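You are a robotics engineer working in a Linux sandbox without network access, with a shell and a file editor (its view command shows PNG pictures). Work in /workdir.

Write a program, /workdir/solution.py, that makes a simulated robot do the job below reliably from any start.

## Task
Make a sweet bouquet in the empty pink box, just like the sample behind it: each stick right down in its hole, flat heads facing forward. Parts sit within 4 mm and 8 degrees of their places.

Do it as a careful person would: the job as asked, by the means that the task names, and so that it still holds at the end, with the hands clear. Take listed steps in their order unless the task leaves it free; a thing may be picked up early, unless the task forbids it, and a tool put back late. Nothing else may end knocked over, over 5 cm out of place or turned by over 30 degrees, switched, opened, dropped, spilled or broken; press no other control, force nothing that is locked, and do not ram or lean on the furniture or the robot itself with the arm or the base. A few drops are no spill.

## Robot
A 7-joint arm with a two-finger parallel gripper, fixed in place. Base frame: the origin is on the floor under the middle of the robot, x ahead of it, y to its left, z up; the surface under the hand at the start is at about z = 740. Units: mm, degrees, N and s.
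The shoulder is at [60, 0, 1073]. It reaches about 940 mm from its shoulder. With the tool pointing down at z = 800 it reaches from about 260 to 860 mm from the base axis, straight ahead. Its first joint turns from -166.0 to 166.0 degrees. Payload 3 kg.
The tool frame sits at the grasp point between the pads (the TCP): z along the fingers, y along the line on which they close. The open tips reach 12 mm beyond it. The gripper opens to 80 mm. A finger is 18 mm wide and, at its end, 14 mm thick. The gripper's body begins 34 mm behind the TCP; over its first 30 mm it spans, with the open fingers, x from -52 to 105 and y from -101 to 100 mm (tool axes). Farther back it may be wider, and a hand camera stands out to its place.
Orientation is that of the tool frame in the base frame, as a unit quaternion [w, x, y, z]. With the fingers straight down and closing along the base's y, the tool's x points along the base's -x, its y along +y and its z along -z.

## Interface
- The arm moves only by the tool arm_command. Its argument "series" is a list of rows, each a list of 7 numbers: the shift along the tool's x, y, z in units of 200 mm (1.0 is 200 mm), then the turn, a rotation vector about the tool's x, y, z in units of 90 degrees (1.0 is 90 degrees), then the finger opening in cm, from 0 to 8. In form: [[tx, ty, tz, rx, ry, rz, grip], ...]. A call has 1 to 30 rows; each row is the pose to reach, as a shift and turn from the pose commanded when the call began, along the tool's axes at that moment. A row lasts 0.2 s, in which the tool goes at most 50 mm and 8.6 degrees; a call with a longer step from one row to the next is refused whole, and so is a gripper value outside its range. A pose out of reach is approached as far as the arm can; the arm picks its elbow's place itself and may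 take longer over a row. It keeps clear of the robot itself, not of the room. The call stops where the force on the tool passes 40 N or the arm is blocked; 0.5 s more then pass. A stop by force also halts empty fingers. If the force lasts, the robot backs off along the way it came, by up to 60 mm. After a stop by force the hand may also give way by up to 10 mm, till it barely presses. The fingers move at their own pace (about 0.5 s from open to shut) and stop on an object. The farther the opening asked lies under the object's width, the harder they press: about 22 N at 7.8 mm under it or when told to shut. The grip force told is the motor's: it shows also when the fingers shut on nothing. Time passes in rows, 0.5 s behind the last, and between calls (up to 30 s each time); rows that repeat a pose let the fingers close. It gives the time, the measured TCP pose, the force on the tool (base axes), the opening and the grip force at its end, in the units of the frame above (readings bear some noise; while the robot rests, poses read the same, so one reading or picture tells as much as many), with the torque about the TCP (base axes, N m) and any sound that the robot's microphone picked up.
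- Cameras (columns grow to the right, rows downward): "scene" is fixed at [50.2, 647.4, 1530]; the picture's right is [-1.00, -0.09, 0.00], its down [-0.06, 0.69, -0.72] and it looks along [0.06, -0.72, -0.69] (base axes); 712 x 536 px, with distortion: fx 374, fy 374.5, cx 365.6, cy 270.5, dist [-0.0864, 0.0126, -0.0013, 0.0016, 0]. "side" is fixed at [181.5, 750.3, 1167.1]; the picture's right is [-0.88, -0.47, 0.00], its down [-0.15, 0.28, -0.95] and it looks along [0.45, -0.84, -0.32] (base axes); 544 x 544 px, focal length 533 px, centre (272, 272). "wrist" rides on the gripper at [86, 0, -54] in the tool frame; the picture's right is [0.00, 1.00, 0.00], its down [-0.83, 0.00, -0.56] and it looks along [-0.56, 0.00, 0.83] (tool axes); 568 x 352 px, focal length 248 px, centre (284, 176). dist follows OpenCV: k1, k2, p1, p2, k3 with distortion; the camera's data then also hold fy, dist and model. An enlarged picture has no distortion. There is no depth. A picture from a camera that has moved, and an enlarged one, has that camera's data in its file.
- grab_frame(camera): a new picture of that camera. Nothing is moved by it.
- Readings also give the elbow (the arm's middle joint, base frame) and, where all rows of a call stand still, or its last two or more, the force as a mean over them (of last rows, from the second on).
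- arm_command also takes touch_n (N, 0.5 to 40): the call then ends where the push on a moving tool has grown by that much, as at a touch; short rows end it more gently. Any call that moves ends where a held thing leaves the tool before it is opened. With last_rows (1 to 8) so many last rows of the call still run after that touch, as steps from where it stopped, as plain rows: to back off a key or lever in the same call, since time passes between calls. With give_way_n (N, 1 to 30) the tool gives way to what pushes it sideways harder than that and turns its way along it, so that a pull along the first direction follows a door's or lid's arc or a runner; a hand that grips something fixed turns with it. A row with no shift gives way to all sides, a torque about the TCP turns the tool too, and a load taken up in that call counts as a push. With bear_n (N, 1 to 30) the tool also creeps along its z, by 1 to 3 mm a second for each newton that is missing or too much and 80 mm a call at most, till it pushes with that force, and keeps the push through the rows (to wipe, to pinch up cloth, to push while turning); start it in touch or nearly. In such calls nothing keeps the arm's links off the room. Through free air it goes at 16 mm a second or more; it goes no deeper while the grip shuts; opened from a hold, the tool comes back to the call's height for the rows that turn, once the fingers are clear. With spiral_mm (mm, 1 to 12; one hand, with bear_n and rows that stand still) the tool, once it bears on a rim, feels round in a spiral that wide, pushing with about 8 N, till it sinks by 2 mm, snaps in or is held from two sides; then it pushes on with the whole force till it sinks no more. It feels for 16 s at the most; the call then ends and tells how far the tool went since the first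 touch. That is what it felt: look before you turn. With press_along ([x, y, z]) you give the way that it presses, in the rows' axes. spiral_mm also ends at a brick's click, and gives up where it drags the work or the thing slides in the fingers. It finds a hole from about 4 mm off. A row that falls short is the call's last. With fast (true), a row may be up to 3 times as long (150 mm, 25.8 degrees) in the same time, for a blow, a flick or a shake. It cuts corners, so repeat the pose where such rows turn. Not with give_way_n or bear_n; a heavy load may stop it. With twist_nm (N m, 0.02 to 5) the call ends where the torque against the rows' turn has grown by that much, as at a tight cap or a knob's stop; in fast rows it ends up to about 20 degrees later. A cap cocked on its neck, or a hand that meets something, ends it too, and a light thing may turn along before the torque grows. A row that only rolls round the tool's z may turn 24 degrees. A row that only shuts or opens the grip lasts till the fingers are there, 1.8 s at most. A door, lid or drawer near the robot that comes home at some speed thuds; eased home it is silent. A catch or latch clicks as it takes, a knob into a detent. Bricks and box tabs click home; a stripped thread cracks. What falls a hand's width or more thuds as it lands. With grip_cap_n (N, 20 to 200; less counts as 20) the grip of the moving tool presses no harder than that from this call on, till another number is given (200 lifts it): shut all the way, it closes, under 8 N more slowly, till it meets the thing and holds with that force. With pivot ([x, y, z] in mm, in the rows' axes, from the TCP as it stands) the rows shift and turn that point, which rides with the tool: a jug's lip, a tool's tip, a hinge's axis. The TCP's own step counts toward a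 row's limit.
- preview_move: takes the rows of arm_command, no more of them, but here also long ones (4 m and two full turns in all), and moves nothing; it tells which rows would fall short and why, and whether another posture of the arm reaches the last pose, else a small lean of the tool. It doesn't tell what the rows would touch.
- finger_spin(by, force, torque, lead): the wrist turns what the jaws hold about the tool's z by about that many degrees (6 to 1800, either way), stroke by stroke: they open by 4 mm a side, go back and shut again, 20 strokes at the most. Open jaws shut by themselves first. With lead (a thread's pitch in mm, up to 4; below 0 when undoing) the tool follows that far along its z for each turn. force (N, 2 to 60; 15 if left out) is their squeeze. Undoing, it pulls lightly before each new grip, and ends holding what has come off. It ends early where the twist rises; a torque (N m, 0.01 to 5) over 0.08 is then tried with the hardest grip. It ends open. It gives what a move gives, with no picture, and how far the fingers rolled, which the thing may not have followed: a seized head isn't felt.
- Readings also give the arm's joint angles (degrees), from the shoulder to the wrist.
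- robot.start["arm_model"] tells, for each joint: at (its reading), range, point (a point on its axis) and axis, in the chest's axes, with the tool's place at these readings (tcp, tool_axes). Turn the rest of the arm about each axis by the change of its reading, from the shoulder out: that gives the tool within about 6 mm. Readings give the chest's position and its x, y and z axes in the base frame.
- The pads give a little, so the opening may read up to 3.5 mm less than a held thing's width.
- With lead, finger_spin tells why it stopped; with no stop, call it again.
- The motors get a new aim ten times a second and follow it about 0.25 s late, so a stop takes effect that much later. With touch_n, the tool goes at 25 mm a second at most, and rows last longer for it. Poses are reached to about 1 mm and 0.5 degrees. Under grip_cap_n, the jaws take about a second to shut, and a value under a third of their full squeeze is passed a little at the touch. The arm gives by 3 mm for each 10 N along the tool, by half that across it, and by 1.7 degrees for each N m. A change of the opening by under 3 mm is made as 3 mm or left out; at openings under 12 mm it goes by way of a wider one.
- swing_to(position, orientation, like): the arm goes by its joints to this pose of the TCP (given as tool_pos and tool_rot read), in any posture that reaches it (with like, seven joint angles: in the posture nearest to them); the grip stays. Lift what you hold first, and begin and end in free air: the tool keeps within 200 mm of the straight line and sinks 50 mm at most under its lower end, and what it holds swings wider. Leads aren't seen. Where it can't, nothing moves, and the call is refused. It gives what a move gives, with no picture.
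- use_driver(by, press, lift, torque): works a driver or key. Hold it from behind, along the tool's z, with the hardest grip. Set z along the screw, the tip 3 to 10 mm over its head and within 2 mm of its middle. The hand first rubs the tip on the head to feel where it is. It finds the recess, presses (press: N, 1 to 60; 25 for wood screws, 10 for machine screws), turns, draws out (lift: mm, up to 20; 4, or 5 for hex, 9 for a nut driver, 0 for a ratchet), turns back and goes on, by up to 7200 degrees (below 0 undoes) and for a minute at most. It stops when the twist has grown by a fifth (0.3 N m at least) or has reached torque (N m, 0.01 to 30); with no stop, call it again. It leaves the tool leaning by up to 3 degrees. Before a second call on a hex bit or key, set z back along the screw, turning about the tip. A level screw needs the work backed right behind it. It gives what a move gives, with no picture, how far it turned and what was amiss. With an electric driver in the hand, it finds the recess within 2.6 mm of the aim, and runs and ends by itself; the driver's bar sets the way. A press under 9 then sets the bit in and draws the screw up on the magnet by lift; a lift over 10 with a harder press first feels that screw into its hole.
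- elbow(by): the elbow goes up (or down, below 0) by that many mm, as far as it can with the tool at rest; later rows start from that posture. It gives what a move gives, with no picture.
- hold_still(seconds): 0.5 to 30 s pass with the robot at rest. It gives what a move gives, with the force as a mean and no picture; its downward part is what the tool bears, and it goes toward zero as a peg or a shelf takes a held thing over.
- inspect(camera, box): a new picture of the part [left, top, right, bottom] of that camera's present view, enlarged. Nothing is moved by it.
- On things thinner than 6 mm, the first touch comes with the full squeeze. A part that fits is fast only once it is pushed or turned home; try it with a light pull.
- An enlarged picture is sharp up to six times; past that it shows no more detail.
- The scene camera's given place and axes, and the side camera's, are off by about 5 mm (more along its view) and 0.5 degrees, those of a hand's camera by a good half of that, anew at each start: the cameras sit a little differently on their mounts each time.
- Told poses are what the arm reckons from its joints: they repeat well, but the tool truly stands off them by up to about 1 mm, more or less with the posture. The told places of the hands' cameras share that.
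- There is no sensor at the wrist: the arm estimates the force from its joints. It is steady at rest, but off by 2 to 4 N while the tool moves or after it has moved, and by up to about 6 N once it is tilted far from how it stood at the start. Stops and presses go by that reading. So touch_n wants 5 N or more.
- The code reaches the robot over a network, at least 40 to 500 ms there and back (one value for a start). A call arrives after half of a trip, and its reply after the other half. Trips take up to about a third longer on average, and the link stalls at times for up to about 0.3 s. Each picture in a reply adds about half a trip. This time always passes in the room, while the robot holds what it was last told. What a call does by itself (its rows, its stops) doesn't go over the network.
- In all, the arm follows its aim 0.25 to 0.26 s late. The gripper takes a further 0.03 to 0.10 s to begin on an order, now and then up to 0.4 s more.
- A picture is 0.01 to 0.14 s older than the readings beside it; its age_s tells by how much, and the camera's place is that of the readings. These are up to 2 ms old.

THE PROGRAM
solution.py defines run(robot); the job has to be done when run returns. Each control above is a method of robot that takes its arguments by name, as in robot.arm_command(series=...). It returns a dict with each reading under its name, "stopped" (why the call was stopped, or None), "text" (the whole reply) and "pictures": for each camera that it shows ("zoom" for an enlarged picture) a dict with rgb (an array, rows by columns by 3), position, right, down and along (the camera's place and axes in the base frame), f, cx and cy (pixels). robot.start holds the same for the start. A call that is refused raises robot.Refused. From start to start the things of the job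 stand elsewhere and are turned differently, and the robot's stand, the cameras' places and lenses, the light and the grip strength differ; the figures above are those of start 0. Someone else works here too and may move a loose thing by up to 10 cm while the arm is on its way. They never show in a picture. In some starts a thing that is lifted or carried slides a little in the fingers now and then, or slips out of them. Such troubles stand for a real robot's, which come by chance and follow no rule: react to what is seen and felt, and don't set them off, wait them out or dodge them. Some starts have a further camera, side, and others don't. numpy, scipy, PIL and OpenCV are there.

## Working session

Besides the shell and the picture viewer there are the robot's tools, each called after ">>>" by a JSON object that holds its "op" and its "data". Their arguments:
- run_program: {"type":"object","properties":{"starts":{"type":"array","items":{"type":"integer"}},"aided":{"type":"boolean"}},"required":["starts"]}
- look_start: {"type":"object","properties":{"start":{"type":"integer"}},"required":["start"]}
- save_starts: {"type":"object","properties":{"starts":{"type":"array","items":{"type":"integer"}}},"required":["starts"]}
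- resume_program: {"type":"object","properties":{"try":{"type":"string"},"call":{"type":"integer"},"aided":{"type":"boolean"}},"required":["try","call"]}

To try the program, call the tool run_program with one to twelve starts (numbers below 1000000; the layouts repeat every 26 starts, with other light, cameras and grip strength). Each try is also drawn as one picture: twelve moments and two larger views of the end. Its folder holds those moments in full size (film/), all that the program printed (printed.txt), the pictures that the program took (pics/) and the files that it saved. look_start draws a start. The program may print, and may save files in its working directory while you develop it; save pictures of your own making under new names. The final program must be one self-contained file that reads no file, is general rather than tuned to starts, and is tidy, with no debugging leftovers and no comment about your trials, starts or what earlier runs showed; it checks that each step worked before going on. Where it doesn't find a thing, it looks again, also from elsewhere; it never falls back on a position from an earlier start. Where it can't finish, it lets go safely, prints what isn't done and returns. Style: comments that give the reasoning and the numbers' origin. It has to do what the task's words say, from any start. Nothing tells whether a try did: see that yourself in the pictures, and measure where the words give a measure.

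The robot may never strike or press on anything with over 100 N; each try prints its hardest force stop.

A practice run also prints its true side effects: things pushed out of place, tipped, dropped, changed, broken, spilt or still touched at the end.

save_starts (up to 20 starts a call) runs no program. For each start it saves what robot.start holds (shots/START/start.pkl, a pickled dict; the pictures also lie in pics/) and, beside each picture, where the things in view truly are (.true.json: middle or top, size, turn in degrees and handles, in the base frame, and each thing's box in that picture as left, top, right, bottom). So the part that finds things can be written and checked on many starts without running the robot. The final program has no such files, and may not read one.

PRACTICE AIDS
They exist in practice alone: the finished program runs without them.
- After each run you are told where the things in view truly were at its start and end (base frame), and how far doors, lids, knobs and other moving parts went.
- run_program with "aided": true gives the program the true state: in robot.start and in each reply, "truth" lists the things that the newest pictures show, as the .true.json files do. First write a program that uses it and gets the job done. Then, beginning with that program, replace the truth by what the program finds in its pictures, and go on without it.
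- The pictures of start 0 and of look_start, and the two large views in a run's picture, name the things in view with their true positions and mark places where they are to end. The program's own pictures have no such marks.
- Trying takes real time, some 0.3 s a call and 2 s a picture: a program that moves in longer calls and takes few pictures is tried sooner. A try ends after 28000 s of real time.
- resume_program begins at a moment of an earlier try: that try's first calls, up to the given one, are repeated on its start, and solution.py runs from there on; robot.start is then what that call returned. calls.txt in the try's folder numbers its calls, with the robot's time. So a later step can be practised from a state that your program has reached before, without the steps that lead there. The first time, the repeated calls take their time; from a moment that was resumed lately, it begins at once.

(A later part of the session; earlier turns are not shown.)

View /workdir/v/a.png

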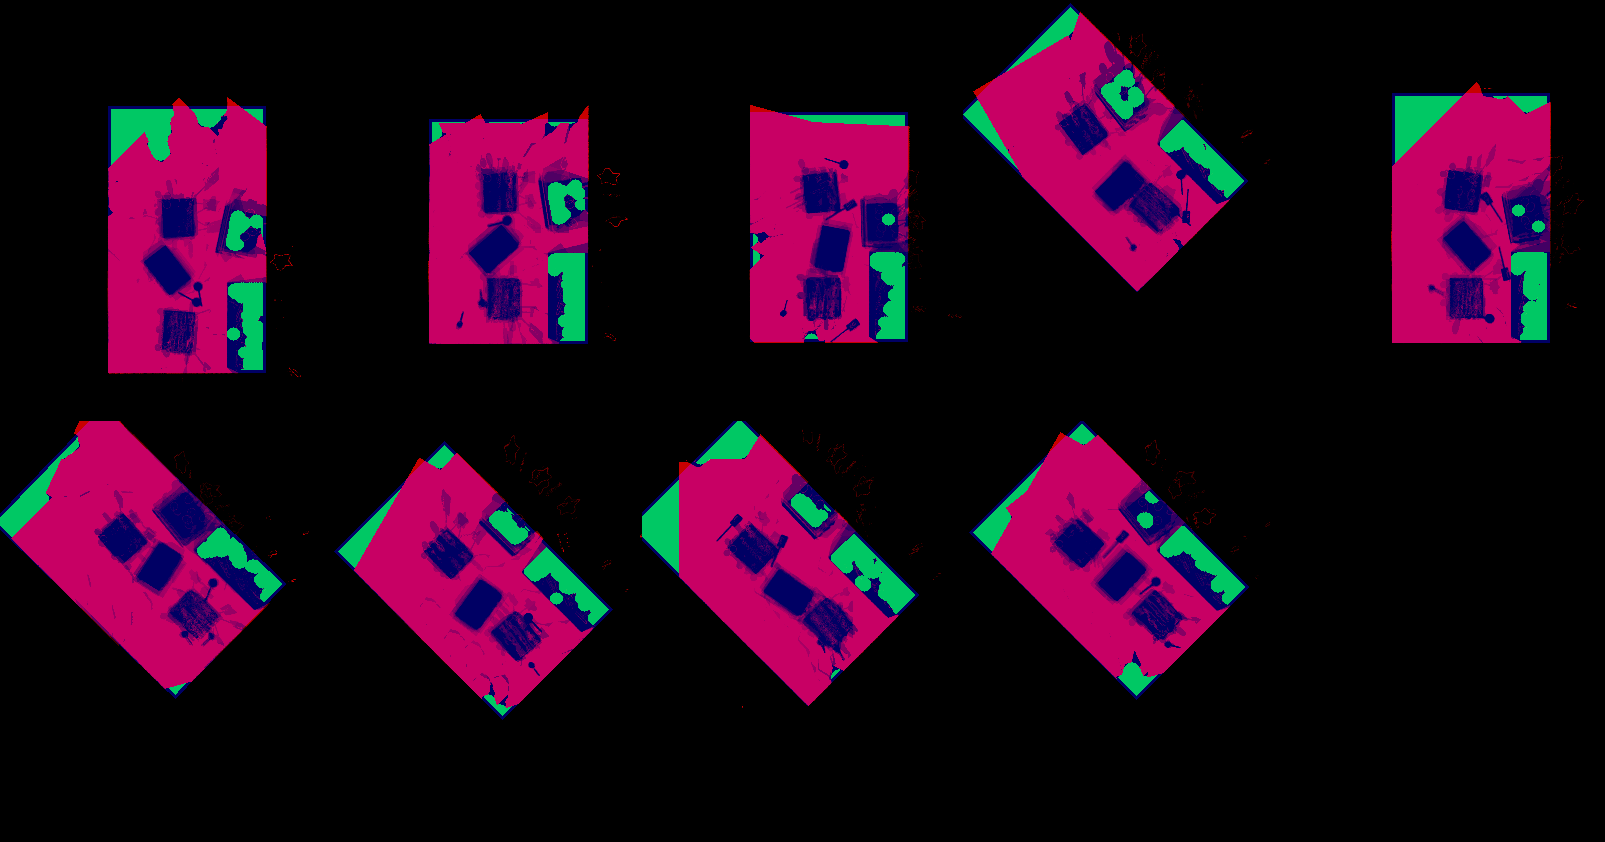

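```bash
cd /workdir && ls && wc -l src/*.py && cat dev.py
```

```text
base.py
col.py
dev.py
gm.py
handview.py
he14.npy
lib.py
lib0.py
meas1.py
meas2.py
mont.py
mos.py
pics
runs
shots
solution.py
src
start0
t.py
tab.py
v
   83 src/a_geom.py
  117 src/b_arm.py
  155 src/c_things.py
  137 src/d_view.py
  185 src/e_find.py
  677 total
import glob,pickle,sys,time
src=''.join(open(f).read() for f in sorted(glob.glob('/workdir/src/*.py')))
open('/workdir/lib.py','w').write(src)
from lib import *
import lib
np.set_printoptions(precision=1,suppress=True,linewidth=170)
def mont(ims,n,fn='v/a.png',scale=1):
    ims=list(ims); h=max(i.shape[0] for i in ims); w=max(i.shape[1] for i in ims)
    ims=[np.pad(i,((0,h-i.shape[0]),(0,w-i.shape[1]),(0,0))) for i in ims]
    while len(ims)%n: ims.append(np.zeros_like(ims[0]))
    m=np.vstack([np.hstack(ims[i:i+n]) for i in range(0,len(ims),n)])[:,:,::-1]
    if scale!=1: m=cv2.resize(m,None,fx=scale,fy=scale,interpolation=cv2.INTER_AREA)
    cv2.imwrite(fn,m)
PAL=dict(wood=(90,70,40),dark=(40,20,20),white=(220,220,220),gold=(200,150,0),yellow=(255,255,0),red=(255,0,0),pink=(255,130,200),purple=(140,0,220),blue=(0,80,255),green=(0,200,0),orange=(255,120,0))
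def labels(v):
    im=np.zeros_like(v.rgb)
    for k,c in PAL.items(): im[v.mask(k)>0]=c
    im[v.hidden>0]=im[v.hidden>0]//2+np.array([0,60,60],np.uint8)
    return im
def load8(s):
    st,out=pickle.load(open(f'runs/008_start{s}/survey.pkl','rb'))
    cam=Camera(); return st,cam,[View(o[3],cam,80) for o in out]
```

```bash
cd /workdir && cat src/a_geom.py src/b_arm.py src/c_things.py
```

```text
import itertools

import cv2
import numpy as np
from scipy import ndimage
from scipy.optimize import least_squares
from scipy.spatial.transform import Rotation

# ---------------------------------------------------------------- geometry

EX, EY, EZ = np.eye(3)
DOWN = np.diag([-1.0, 1.0, -1.0])       # fingers down, closing along the base's y


def unit(v):
    v = np.asarray(v, float)
    return v / np.maximum(np.linalg.norm(v, axis=-1, keepdims=True), 1e-9)


def turn(vector):
    """Rotation matrix of a rotation vector in degrees."""
    return Rotation.from_rotvec(vector, degrees=True).as_matrix()


def turn_of(matrix):
    return Rotation.from_matrix(matrix).as_rotvec(degrees=True)


def pose(rot=None, pos=(0, 0, 0)):
    """4x4 pose; takes stacks of rotations and places as well."""
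    rot = np.eye(3) if rot is None else np.asarray(rot, float)
    pos = np.asarray(pos, float)
    out = np.zeros(np.broadcast_shapes(rot.shape[:-2], pos.shape[:-1]) + (4, 4))
    out[..., :3, :3], out[..., :3, 3], out[..., 3, 3] = rot, pos, 1
    return out


def inverse(t):
    rot = np.swapaxes(t[..., :3, :3], -1, -2)
    return pose(rot, -(rot @ t[..., :3, 3:])[..., 0])


def carry(t, points):
    """Points given in the frame t, in the frame that t is given in."""
    return np.asarray(points, float) @ t[:3, :3].T + t[:3, 3]


def shifted(t, by):
    out = np.array(t)
    out[..., :3, 3] += by
    return out


def angle_between(a, b):
    return np.degrees(np.arccos(np.clip((unit(a) * unit(b)).sum(-1), -1, 1)))


def heading(v):
    return np.degrees(np.arctan2(v[..., 1], v[..., 0]))


def wrap(degrees, period=360):
    return (degrees + period / 2) % period - period / 2


def swing(a, b):
    """The shortest rotation that takes direction a to direction b."""
    return turn(unit(np.cross(a, b)) * np.asarray(angle_between(a, b))[..., None])


def lean_and_yaw(rot):
    """A tool orientation as a yaw about the vertical, then a lean (rotation vector)."""
    lean = swing(-EZ, rot[..., :, 2])
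    return turn_of(lean), heading(-(np.swapaxes(lean, -1, -2) @ rot)[..., :, 0])


def lattice(*axes):
    return np.stack(np.meshgrid(*axes, indexing="ij"), -1).reshape(-1, len(axes))


def span(low, high, step):
    return np.linspace(low, high, max(2, int(np.ceil((high - low) / step)) + 1))


# ---------------------------------------------------------------- the arm

class Kinematics:
    """The arm's model as the robot tells it, for many postures at once."""

    def __init__(self, start):
        model = start["arm_model"]
        chest = pose(np.array(start["chest axes"]).T, start["chest position"])
        self.at = np.array(model["at"])
        self.low, self.high = np.array(model["range"]).T
        self.points = carry(chest, model["point"])
        self.axes = unit(np.array(model["axis"]) @ chest[:3, :3].T)
        self.tool = chest @ pose(np.array(model["tool_axes"]).T, model["tcp"])
        self.cross = [np.cross(np.eye(3), axis) for axis in self.axes]

    def forward(self, q):
        """Tool poses, and a point on and the direction of each joint's axis."""
        rot, pos = np.tile(np.eye(3), (len(q), 1, 1)), np.zeros((len(q), 3))
        points, axes = [], []
        for i, k in enumerate(self.cross):
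            a = np.radians(q[:, i] - self.at[i])[:, None, None]
            points.append(rot @ self.points[i] + pos)
            axes.append(rot @ self.axes[i])
            rot = rot @ (np.eye(3) + np.sin(a) * k + (1 - np.cos(a)) * (k @ k))
            pos = points[-1] - rot @ self.points[i]
        return pose(rot, pos) @ self.tool, np.stack(points, 1), np.stack(axes, 1)

    def solve(self, goals, q, steps=4):
        """Damped steps from the postures q toward the goals, with the upper arm drawn to
        its unrolled posture as the robot does it. Gives the postures and what is left."""
        q = np.array(q, float)
        for step in range(steps + 1):
            tool, points, axes = self.forward(q)
            spin = turn_of(goals[:, :3, :3] @ np.swapaxes(tool[:, :3, :3], 1, 2))
            miss = np.c_[(goals - tool)[:, :3, 3] / 300, np.radians(spin)]
            if step == steps:
                return q, 300 * np.linalg.norm(miss, axis=1)
            jac = np.concatenate([np.cross(axes, tool[:, None, :3, 3] - points) / 300, axes], 2)
            pull = np.zeros_like(q)
            pull[:, 2] = -0.1 * np.radians(q[:, 2]) * (step < steps - 2)
            normal = np.swapaxes(jac, 1, 2) @ jac + 1e-3 * np.eye(6)
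            rest = miss - (pull[:, None] @ jac)[:, 0]
            change = np.degrees(pull + (jac @ np.linalg.solve(normal, rest[..., None]))[..., 0])
            change /= np.maximum(1, np.abs(change).max(1, keepdims=True) / 25)
            q = np.clip(q + change, self.low, self.high)

    def posture(self, goals):
        """The elbow-up posture for each tool pose, and how many degrees it keeps from the
        joints' limits (below zero where the pose is out of reach)."""
        bearing = heading(goals[:, :3, 3] - 210 * goals[:, :3, 2] - self.points[0])
        roll = bearing - lean_and_yaw(goals[:, :3, :3])[1]
        middle = (self.low[6] + self.high[6]) / 2
        q = np.tile([0.0, 20, 0, 105, 0, 55, 0], (len(goals), 1))
        q[:, 0], q[:, 6] = bearing, middle + wrap(roll - middle)
        q, miss = self.solve(goals, q, 14)
        room = np.minimum(q - self.low, self.high - q)
        room[:, 3] = np.minimum(room[:, 3], q[:, 3] - 27)   # the arm is stretched at 27 degrees
        return q, np.where(miss < 1, room.min(1), -1)


class Arm:
    """Moves the tool to poses in the base frame and keeps track of the commanded pose."""

    def __init__(self, robot):
        self.robot = robot
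        self.model = Kinematics(robot.start)
        self.reading = robot.start
        self.aim = self.measured()
        self.opening = 80.0

    def measured(self):
        w, x, y, z = self.reading["tool_rot"]
        return pose(Rotation.from_quat([x, y, z, w]).as_matrix(), self.reading["tool_pos"])

    def joints(self):
        return np.array(self.reading["joint angles"], float)

    def width(self):
        return self.reading["gripper_width"]

    def rows(self, poses):
        local = inverse(self.aim) @ np.asarray(poses)
        grip = np.full(len(local), self.opening / 10)
        return np.c_[local[:, :3, 3] / 200, turn_of(local[:, :3, :3]) / 90, grip].tolist()

    def path(self, start, goal, step=40.0, degrees=7.0):
        """Poses along a straight line. Lean and yaw change evenly, the yaw that way round
        which keeps the last joint inside its range."""
        ends = np.array([start, goal])
        lean, yaw = lean_and_yaw(ends[:, :3, :3])
        q = self.model.posture(ends)[0]
        wanted = (q[1, 0] - q[0, 0]) - (q[1, 6] - q[0, 6])
        change = wanted + wrap(yaw[1] - yaw[0] - wanted)
        shift = goal[:3, 3] - start[:3, 3]
        count = max(np.linalg.norm(shift) / step,
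                    (np.linalg.norm(lean[1] - lean[0]) + abs(change)) / degrees, 1)
        s = np.linspace(0, 1, int(np.ceil(count)) + 1)[1:, None]
        rot = turn(lean[0] + s * (lean[1] - lean[0])) @ turn((yaw[0] + s * change) * EZ) @ DOWN
        return pose(rot, start[:3, 3] + s * shift)

    def follow(self, poses, **options):
        """Runs through the poses; tells whether the last one was reached. After a stop, or
        a row that fell short, the robot counts on from where the tool stands."""
        for first in range(0, len(poses), 30):
            part = poses[first:first + 30]
            self.reading = self.robot.arm_command(series=self.rows(part), **options)
            short = any(key.startswith("out of reach") for key in self.reading)
            if self.reading["stopped"] or short:
                self.aim = self.measured()
                return False
            self.aim = np.array(part[-1])
        return True

    def move(self, goal, step=40.0, **options):
        return self.follow(self.path(self.aim, goal, step), **options)


# ---------------------------------------------------------------- the things of the job
# All sizes are in mm and were measured on the kit itself in enlarged pictures.

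TABLE_Z = 740.0             # told; the calibration on the box refines it
STICK_RADIUS = 2.25
HOLE_DEPTH = 30.0
MOUTH_RADIUS = 5.2          # the holes are countersunk


def ring(rx, rz, count=32):
    a = np.arange(count) * 2 * np.pi / count
    return np.c_[rx * np.cos(a), np.zeros(count), rz * np.sin(a)]


def both_faces(points, half):
    return np.r_[points + half * EY, points - half * EY]


def ball_points():
    k = np.arange(300) + 0.5            # a golden-angle spiral covers a sphere evenly
    z = 1 - k / 150
    return 13.5 * np.c_[np.sqrt(1 - z * z) * np.cos(2.4 * k), np.sqrt(1 - z * z) * np.sin(2.4 * k), z]


def swirl_points():
    layers = [(20, 0), (20, 3), (19.2, 5), (17, 6)]
    return np.vstack([both_faces(ring(r, r, 48), half) for r, half in layers]
                     + [both_faces(ring(r, r, 2 * r), 6) for r in (4, 11)])


def toffee_points():
    """A pillow: full thickness in the middle, flat at the seams."""
    u, v = lattice(span(-1, 1, 0.25), span(-1, 1, 0.15)).T
    half = 0.5 + 6.5 * np.sqrt(1 - u ** 2) * (1 - v ** 2) ** 0.8
    x, z = u * (15.5 + v ** 2), 28.5 * v
    return np.r_[np.c_[x, half, z], np.c_[x, -half, z]]


def star_points():
    a = np.arange(11) * np.pi / 5
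    corners = np.c_[np.sin(a), 0 * a, np.cos(a)] * np.where(np.arange(11) % 2, 12.0, 24.2)[:, None]
    outline = np.vstack([corners[:-1] + s * np.diff(corners, axis=0) for s in (0, 0.33, 0.67)])
    return np.r_[outline, both_faces(np.r_[outline, ring(5, 5, 5)], 6)]


def bow_points():
    loops = np.vstack([ring(10, 9, 20) + side * 12.5 * EX for side in (-1, 1)])
    return np.r_[loops, both_faces(loops, 6.5), both_faces(ring(4, 7, 8), 8)]


class Kind:
    """A sort of sweet. Its frame is in the middle of the head: z up the stick, y out of the
    flat face. `reach` is the way from there to the stick's tip."""

    def __init__(self, name, colours, reach, head):
        self.name, self.colours, self.reach, self.head = name, colours, reach, head
        self.half = np.abs(head).max(0)
        self.tip = -reach * EZ
        self.neck = -head[:, 2].min()
        self.stick = span(-reach + STICK_RADIUS, -self.neck, 4)[:, None] * EZ
        # the whole sweet as small balls (x, y, z, radius), for clearances
        _, spread = np.unique(np.round(head / 4), axis=0, return_index=True)
        self.body = np.r_[np.c_[head[spread], np.full(len(spread), 0.3)],
                          np.c_[self.stick, np.full(len(self.stick), STICK_RADIUS)]]


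BALL = Kind("ball", ("red", "yellow", "green", "purple"), 64.5, ball_points())
SWIRL = Kind("swirl", ("blue", "pink"), 100.0, swirl_points())
BOW = Kind("bow", ("pink",), 46.0, bow_points())
TOFFEE = Kind("toffee", ("orange",), 141.5, toffee_points())
STAR = Kind("star", ("gold",), 140.0, star_points())
KINDS = (BALL, SWIRL, BOW, TOFFEE, STAR)


class Holder:
    """A block with holes. Its frame is in the middle of its top, with -y to the front. A
    hole's frame is in its mouth, with z out of it and y as the holder's."""

    def __init__(self, name, size, holes, shade):
        self.name, self.size, self.shade = name, np.array(size, float), shade
        self.holes = np.array([pose(turn(fan * EY), (x, y, 0)) for x, y, fan in holes])
        self.pose = None

    def seat(self, hole, kind):
        """The pose of a sweet that stands right down in a hole and faces forward."""
        return self.pose @ self.holes[hole] @ pose(pos=(kind.reach - HOLE_DEPTH) * EZ)

    def distance(self, points):
        """Signed distance from the block."""
        local = (points - self.pose[:3, 3]) @ self.pose[:3, :3] + self.size[2] / 2 * EZ
        return box_distance(np.abs(local) - self.size / 2)

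    def outline(self, step=6.0):
        """Points along the top's rim, with their outward normals."""
        points, normals = [], []
        for axis, side in itertools.product((0, 1), (-1, 1)):
            along = span(-self.size[1 - axis] / 2, self.size[1 - axis] / 2, step)[:, None]
            normal = side * np.eye(3)[axis]
            points.append(normal * self.size / 2 + along * np.eye(3)[1 - axis])
            normals.append(np.tile(normal, (len(along), 1)))
        return np.vstack(points), np.vstack(normals)


def box_distance(excess):
    """Signed distance from a box, given by how much each coordinate passes its half size."""
    return np.sqrt((np.maximum(excess, 0) ** 2).sum(-1)) + np.minimum(excess.max(-1), 0)


def bouquet_box(name, height=45):
    """Each hole as x, y and the angle by which it fans out sideways (the sample's sticks)."""
    rows = {-48: [(0, 0)], -16: [(0, 0), (38, 7), (76, 14)], 16: [(20, 4), (60, 12)],
            47: [(0, 0), (38, 8.7), (76, 17)]}
    holes = sorted({(side * x, y, side * fan) for y, row in rows.items() for x, fan in row
                    for side in (-1, 1)}, key=lambda hole: (hole[1], hole[0]))
    return Holder(name, (210, 132, height), holes, "white")


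def stand():
    holes = [(x, y, 0) for y in (-60, 0, 60) for x in (-74, 0, 74)]
    return Holder("stand", (188, 160, 36), holes, "dark")


class Sweet:
    def __init__(self, kind, colour, place):
        self.kind, self.colour, self.pose = kind, colour, place
        self.holder = self.hole = None      # where its stick is in, if anywhere

    def __str__(self):
        return f"{self.colour} {self.kind.name}"

    def body(self):
        return np.c_[carry(self.pose, self.kind.body[:, :3]), self.kind.body[:, 3]]


def hand_boxes(opening):
    """The hand as boxes in the tool frame (lower and upper corner): the told sizes, and the
    rest as pictures of the hand show it. The first two are the fingertips."""
    w = opening / 2
    finger = [(9, w, w + 14, -8, 12), (10.5, w + 4, w + 21, -18, -8), (10.5, w + 8, w + 27, -34, -18)]
    boxes = [((-x, min(s * a, s * b), low), (x, max(s * a, s * b), high))
             for x, a, b, low, high in finger for s in (-1, 1)]
    boxes += [((-22, -103, -120), (22, 105, -34)),      # body and its cable
              ((-52, -25, -84), (-22, 25, -40)),        # block on the body's back
              ((68, -14, -78), (106, 14, -35)),         # camera
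              ((22, -7, -96), (72, 7, -56)),            # its bracket
              ((-33, -50, -100), (33, 50, -65)),        # flange
              ((10, -80, -145), (80, -10, -100)),       # knob on the last link
              ((-46, -46, -295), (46, 46, -100))]       # last link
    return np.array(boxes, float)


def corners(box):
    return lattice(*box.T)
```

```bash
cd /workdir && cat src/d_view.py src/e_find.py; cat t.py
```

```text
# ---------------------------------------------------------------- pictures

# Colours are told by two log ratios, a = log(red / green) and b = log(green / blue), taken
# relative to the table's wood, which removes the light's strength and the camera's cast.
# Each entry is the range of a and of b that the stuff shows between gloss and shadow.
SHADES = {
    "wood": (-0.09, 0.09, -0.13, 0.24),
    "red": (0.45, 1.60, -0.44, -0.08),
    "pink": (-0.03, 0.80, -0.72, -0.36),
    "purple": (0.00, 0.50, -1.50, -0.76),
    "blue": (-1.30, -0.27, -1.40, -0.60),
    "green": (-1.40, -0.45, -0.20, 0.80),
    "orange": (0.26, 0.75, -0.02, 1.90),
    "yellow": (-0.35, 0.02, 0.32, 2.20),
    "gold": (-0.35, 0.33, 0.36, 2.20),
    "white": (-0.28, -0.07, -0.45, -0.22),
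    "dark": (-0.08, 0.26, -0.40, 0.24),
}
GREY = np.array([-0.19, -0.33])
COLOURS = [colour for colour in SHADES if any(colour in kind.colours for kind in KINDS)]
# the wrist camera in the tool frame, as told: right, down, along; place
MOUNT = pose(unit([[0, 1, 0], [-0.829, 0, -0.559], [-0.559, 0, 0.829]]).T, [86, 0, -54])


def disc(radius):
    size = 2 * max(1, int(round(radius))) + 1
    return cv2.getStructuringElement(cv2.MORPH_ELLIPSE, (size, size))


def fill_hull(mask, pixels):
    hull = cv2.convexHull(np.clip(pixels, -3000, 3000).round().astype(np.int32))
    cv2.fillConvexPoly(mask, hull, 1)


class Camera:
    """What is learnt about the wrist camera in this start."""

    def __init__(self):
        self.error = np.eye(4)      # its true pose in the frame of its told pose
        self.wood = None            # a, b and log brightness of the table


class View:
    def __init__(self, picture, camera, opening):
        self.camera, self.rgb, self.f = camera, picture["rgb"], picture["f"]
        axes = np.array([picture["right"], picture["down"], picture["along"]]).T
        self.told = pose(Rotation.from_matrix(axes).as_matrix(), picture["position"])
        self.tool = self.told @ inverse(MOUNT)
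        self.centre = np.array([picture["cx"], picture["cy"]]) - 0.5     # pixels count from 0
        self.size = np.array(self.rgb.shape[1::-1])
        self.hidden = np.zeros(self.rgb.shape[:2], np.uint8)
        for box in hand_boxes(opening)[:6]:
            fill_hull(self.hidden, self.project(carry(self.tool, corners(box))))
        self.log = np.log(cv2.GaussianBlur(self.rgb.astype(np.float32), (0, 0), 0.8) + 8)
        red, green, blue = np.moveaxis(self.log, -1, 0)
        tone = np.dstack([red - green, green - blue, self.log.max(-1)])
        # wood is the commonest warm colour; only its brightness changes between pictures
        middle, spread = ((0.27, 0.45), (0.15, 0.2)) if camera.wood is None else (camera.wood[:2], 0.08)
        woody = (np.abs(tone[..., :2] - middle) < spread).all(-1)
        if camera.wood is None:
            camera.wood = np.median(tone[woody], 0) if woody.any() else np.array([*middle, 5.0])
        light = np.median(tone[woody, 2]) if woody.mean() > 0.05 else camera.wood[2]
        self.tone = tone - np.array([*camera.wood[:2], light], np.float32)
        self.masks = {}

    @property
    def pose(self):
        return self.told @ self.camera.error

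    @property
    def eye(self):
        return self.pose[:3, 3]

    def project(self, points, place=None):
        place = self.pose if place is None else place
        local = (points - place[:3, 3]) @ place[:3, :3]
        return self.centre + self.f * local[..., :2] / np.maximum(local[..., 2:], 1)

    def scale(self, points):
        """Pixels for each mm at these points."""
        return self.f / np.maximum((points - self.eye) @ self.pose[:3, 2], 1)

    def rays(self, pixels):
        flat = (pixels - self.centre) / self.f
        return unit(np.concatenate([flat, np.ones_like(flat[..., :1])], -1) @ self.pose[:3, :3].T)

    def sample(self, image, pixels, outside=0):
        """Values of an image between its pixels; takes any shape of pixel array."""
        flat = pixels.reshape(-1, 2)
        padded = np.resize(flat, (-(-len(flat) // 1024) or 1, 1024, 2)).astype(np.float32)
        values = cv2.remap(np.asarray(image, np.float32), padded, None, cv2.INTER_LINEAR,
                           borderValue=(outside,) * 4)
        return values.reshape(-1, *image.shape[2:])[:len(flat)].reshape(pixels.shape[:-1] + image.shape[2:])

    def shows(self, pixels):
        """Whether pixels lie in the picture and are not hidden by the hand."""
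        return self.sample(self.hidden, pixels, outside=1) < 0.01

    def mask(self, shade):
        if shade not in self.masks:
            a, b, light = np.moveaxis(self.tone, -1, 0)
            if shade == "sweet":
                found = np.any([self.mask(colour) for colour in COLOURS], 0)
            else:
                a0, a1, b0, b1 = SHADES[shade]
                found = (a > a0) & (a < a1) & (b > b0) & (b < b1)
            if shade == "gold":         # a star's facet may mirror the lamp and turn pale
                found |= (a < -0.1) & (b > -0.1) & (light > 0.25)
            elif shade == "pink":       # pale pink lies near grey; pale red just above it
                found &= b < GREY[1] - 0.2 * (a - GREY[0])
            elif shade == "wood":
                found &= light > -0.65
            elif shade == "white":
                found &= light > -0.25
            elif shade == "dark":
                found &= light < np.where(b < -0.1, -0.3, -0.65)
            self.masks[shade] = found.astype(np.uint8)
        return self.masks[shade]


def plan_view(views, shade, cells):
    """For points on a level: in how many views each shows the shade, and is seen at all."""
    hits, seen = np.zeros(cells.shape[:-1]), np.zeros(cells.shape[:-1])
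    for view in views:
        pixels = view.project(cells)
        shown = view.shows(pixels)
        hits += shown * view.sample(view.mask(shade), pixels)
        seen += shown
    return hits, seen


def level_grid(centre, half, step, z):
    axis = np.arange(-half, half + step / 2, step)
    y, x = np.meshgrid(centre[1] + axis, centre[0] + axis, indexing="ij")
    return np.dstack([x, y, np.full_like(x, z)])


# ---------------------------------------------------------------- finding the table and the blocks

class Table:
    """The table top as far as it has been seen. A wall may stand at any edge but the one
    toward the robot, and whatever else hides the wood for good counts as a tall pillar."""

    STEP, HALF = 5.0, 1300.0
    PILLAR_HEIGHT = 310.0       # the instruction card is the tallest thing about

    def __init__(self, views, z):
        self.z = z
        self.cells = level_grid((0, 0), self.HALF, self.STEP, z)
        self.hits, self.seen = plan_view(views, "wood", self.cells)
        wood = cv2.morphologyEx((self.hits > 0.6 * self.seen).astype(np.uint8), cv2.MORPH_OPEN, disc(4))
        self.found = wood.sum() * self.STEP ** 2 > 300 ** 2
        if not self.found:
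            return
        parts, count = ndimage.label(cv2.dilate(wood, disc(12)))
        wood &= parts == np.argmax(ndimage.sum(wood, parts, range(count + 1)))
        # the true rim of the wood, not that of the pictures, lines up with the table's axes
        rim = (cv2.dilate(wood, disc(1)) > wood) & (cv2.erode(np.uint8(self.seen > 0), disc(6)) > 0)
        rim = self.cells[rim] + np.random.default_rng(0).uniform(-2.5, 2.5, (rim.sum(), 3))

        def sharpness(yaw):
            along = rim @ turn(yaw * EZ)[:, :2] + 2 * self.HALF
            return sum((np.bincount((column / 6).astype(int)) ** 2).sum() for column in along.T)

        self.axes = turn(max(np.arange(0, 90, 0.5), key=sharpness) * EZ)
        along = self.cells[wood > 0] @ self.axes[:, :2]
        self.edges, self.walls = [], []
        for axis, side in itertools.product((0, 1), (-1, 1)):
            # the outermost 100 cells are left out: a strip of 500 by 5 mm
            edge = (side * self.axes[:, axis], np.sort(side * along[:, axis])[-100] + self.STEP)
            self.edges.append(edge)
            if edge[1] > 0:
                self.walls.append(edge)
        self.set_pillars(self.hits < 0.5)

    def inside(self, points):
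        """Distance from the nearest edge, below zero off the table."""
        return np.min([offset - points @ normal for normal, offset in self.edges], 0)

    def set_pillars(self, covered):
        """Patches under 60 mm across are sweets or their shadows, and are known better."""
        covered = covered & (self.inside(self.cells) > -60)
        self.pillars = cv2.morphologyEx(covered.astype(np.uint8), cv2.MORPH_OPEN, disc(6))
        self.pillars &= self.inside(self.cells) > 15
        self.to_pillar = self.STEP * (ndimage.distance_transform_edt(1 - self.pillars) - 0.5)

    def leave_out(self, holders):
        covered = self.hits < 0.5
        for holder in holders:
            covered &= holder.distance(self.cells + (holder.pose[2, 3] - self.z) * EZ) > 8
        self.set_pillars(covered)

    def pillar_distance(self, points):
        index = (points[..., 1::-1].reshape(-1, 2).T + self.HALF) / self.STEP
        return ndimage.map_coordinates(self.to_pillar, index, order=1, mode="nearest").reshape(points.shape[:-1])

    def distance(self, points):
        """Distance from the walls and the pillars."""
        above = points[..., 2] - self.z - self.PILLAR_HEIGHT
        nearest = box_distance(np.stack([self.pillar_distance(points), above], -1))
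        for normal, offset in self.walls:
            nearest = np.minimum(nearest, offset - points @ normal)
        return nearest


def search_holder(holder, views, top, centre, half):
    """Likely poses of a block, the best first: its top shows its shade, the band round it
    does not. Sweets may hide either, so they count for neither."""
    step, band = 3.0, 5
    cells = level_grid(centre, half, step, top)
    hits, seen = plan_view(views, holder.shade, cells)
    seen = seen - plan_view(views, "sweet", cells)[0]
    evidence = ((2 * hits - seen) / np.maximum(seen, 1)).astype(np.float32)
    inner = tuple(int(n) // 2 * 2 + 1 for n in holder.size[:2] / step)
    outer = tuple(n + 2 * band for n in inner)
    middle = (len(cells) - 1) / 2
    best, best_yaw = np.full(evidence.shape, -9.0), np.zeros(evidence.shape)
    for yaw in range(0, 180, 3):
        warp = cv2.getRotationMatrix2D((middle, middle), yaw, 1)
        upright = cv2.warpAffine(evidence, warp, evidence.shape)
        within, around = (cv2.boxFilter(upright, -1, size, normalize=False) for size in (inner, outer))
        score = within / np.prod(inner) - (around - within) / (np.prod(outer) - np.prod(inner))
        score = cv2.warpAffine(score, warp, evidence.shape, flags=cv2.INTER_LINEAR | cv2.WARP_INVERSE_MAP)
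        best_yaw[score > best] = yaw
        best = np.maximum(best, score)
    found = []
    while best.max() > 0.8 and len(found) < 5:      # a clean block scores 2
        at = np.unravel_index(best.argmax(), best.shape)
        found.append(pose(turn(best_yaw[at] * EZ), cells[at]))
        best[np.linalg.norm(cells - cells[at], axis=-1) < 110] = -9
    return found


def hole_contrast(holder, place, views):
    """For each hole, how much darker it looks than the top round it (log of the ratio)."""
    mouths = carry(place, holder.holes[:, :3, 3])[:, None]
    circle = ring(1, 1, 12)[:, [0, 2, 1]]
    total, count = np.zeros(len(mouths)), np.zeros(len(mouths))
    for view in views:
        inner, outer = (view.project(mouths + radius * circle) for radius in (3, 9))
        shown = view.shows(outer).all(1)
        light = view.tone[..., 2]
        total += shown * (np.median(view.sample(light, outer), 1) - view.sample(light, inner).mean(1))
        count += shown
    return total / np.maximum(count, 1)


def snap_to_holes(holder, place, views, reach=12):
    """The pose near `place`, or turned half round, at which the holes look darkest."""
    best = (-1, place)
    for yaw in np.r_[-4:5:2, 176:185:2]:
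        start = place @ pose(turn(yaw * EZ))
        shifts = lattice(span(-reach, reach, 1.5), span(-reach, reach, 1.5), [0])
        mouths = carry(start, holder.holes[:, :3, 3])
        score = 0
        for view in views:
            scale = view.scale(place[:3, 3])
            light = view.tone[..., 2]
            spot = cv2.GaussianBlur(light, (0, 0), 7 * scale) - cv2.GaussianBlur(light, (0, 0), 2.5 * scale)
            pixels = view.project(mouths + shifts[:, None])
            score = score + (np.minimum(view.sample(spot, pixels), 0.15) * view.shows(pixels)).mean(1)
        if score.max() > best[0]:
            best = (score.max(), shifted(start, shifts[score.argmax()]))
    return best[1]


def holder_edges(holder, view, reach, holes):
    """Finds the rims of the top and of the holes within `reach` mm of where they are
    expected. Gives the model's points, the pixels found and the rims' normals there."""
    points, normals = holder.outline()
    falling = np.full(len(points), holder.shade == "white")
    if holder.shade == "dark":      # a dark top has no rim to see against its own dark side
        away = ((view.eye - carry(holder.pose, points)) * (normals @ holder.pose[:3, :3].T)).sum(1) < 0
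        points, normals, falling = points[away], normals[away], falling[away]
    limit = np.full(len(points), float(reach))
    if len(holes):
        spokes = np.tile(ring(1, 1, 20)[:, [0, 2, 1]], (len(holes), 1))
        points = np.r_[points, np.repeat(holder.holes[holes, :3, 3], 20, 0) + MOUTH_RADIUS * spokes]
        normals, falling = np.r_[normals, spokes], np.r_[falling, np.zeros(len(spokes), bool)]
        limit = np.r_[limit, np.full(len(spokes), min(reach, 1.8))]     # not as far as the bore
    offsets = span(-1, 1, 0.05)
    lines = points[:, None] + (limit[:, None] * offsets)[..., None] * normals[:, None]
    pixels = view.project(carry(holder.pose, lines))
    channel = 2 if holder.shade == "white" else 0       # the one that differs most from wood
    rise = np.gradient(view.sample(view.log[..., channel], pixels), axis=1)
    rise *= np.where(falling, -1, 1)[:, None] / (0.05 * limit[:, None])
    peak = rise.argmax(1)
    rows = np.arange(len(points))
    stripes = (holder.shade == "white") * view.mask("pink")
    clear = view.shows(pixels).all(1) & (view.sample(view.mask("sweet") > stripes, pixels).max(1) < 0.5)
    good = clear & (peak > 0) & (peak < len(offsets) - 1) & (rise[rows, peak] > 0.04)
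    tangent = view.project(carry(holder.pose, points + np.cross(normals, EZ))) - pixels[:, len(offsets) // 2]
    return points[good], pixels[rows, peak][good], unit(tangent[good, ::-1] * [1, -1]), clear.sum()


def fit_holder(holder, views, reaches=(4, 2, 1.5), free=None, calibrate=False):
    """Refines a block's pose by its rims, and with `calibrate` its height and the camera's
    mount too. Gives the share of the rims in view that then lie within 0.6 mm."""
    camera, share = views[0].camera, 0.0
    for reach in reaches:
        holes = [] if reach > 4 else range(len(holder.holes)) if free is None else free
        found = [holder_edges(holder, view, reach, list(holes)) for view in views]
        if sum(len(edges[0]) for edges in found) < 25:
            return 0.0

        def moved(x):
            place = holder.pose @ pose(turn(x[2] * EZ), (x[0], x[1], x[3] if calibrate else 0))
            return place, camera.error @ pose(turn(x[7:]), x[4:7]) if calibrate else camera.error

        def misses(x):
            place, error = moved(x)
            return np.concatenate([
                ((view.project(carry(place, points), view.told @ error) - pixels) * normals).sum(1)
                / view.scale(place[:3, 3]) for view, (points, pixels, normals, _) in zip(views, found)])

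        fit = least_squares(lambda x: np.r_[misses(x), 0.01 * x], np.zeros(10 if calibrate else 3),
                            loss="cauchy", f_scale=reach / 5)
        share = (np.abs(misses(fit.x)) < 0.6).sum() / sum(edges[3] for edges in found)
        holder.pose, camera.error = moved(fit.x)
    return share

from dev import *
ims=[]
for s in range(9):
    st,cam,vs=load8(s); t0=time.time()
    tb=Table(vs,740); t1=time.time()
    box=bouquet_box('box'); c=search_holder(box,vs,785,(400,200),800)
    t2=time.time()
    cs=[snap_to_holes(box,p,vs) for p in c]; sc=[np.median(hole_contrast(box,p,vs)) for p in cs]
    box.pose=cs[int(np.argmax(sc))]
    sh=fit_holder(box,vs,(8,4,2,1.5),calibrate=True)
    B=[t for t in st['truth'] if 'box' in t['name']][0]
    print(s,np.round(sc,2),box.pose[:3,3]-B['centre'],round(heading(box.pose[:3,0])-B['yaw'],1),round(sh,2),cam.error[:3,3],turn_of(cam.error[:3,:3]),'t',np.diff([t0,t1,t2,time.time()]))
    sts=[]
    for p in search_holder(stand(),vs,776,box.pose[:3,3],600):
        h=stand(); h.pose=p; sh=fit_holder(h,vs,(8,4,2,1.5)); sts.append(h)
        print('    stand',h.pose[:3,3],round(heading(h.pose[:3,0]),1),round(sh,2),np.round(hole_contrast(h,h.pose,vs),1))
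    print('    walls',[(round(heading(n)),round(o)) for n,o in tb.edges])
    tb.leave_out([box]+sts)
    im=np.dstack([tb.hits/np.maximum(tb.seen,1)*200,tb.pillars*200,(tb.inside(tb.cells)>0)*100]).astype(np.uint8)
    ims.append(im[100:,200:][::-1])
mont(ims,5)
```

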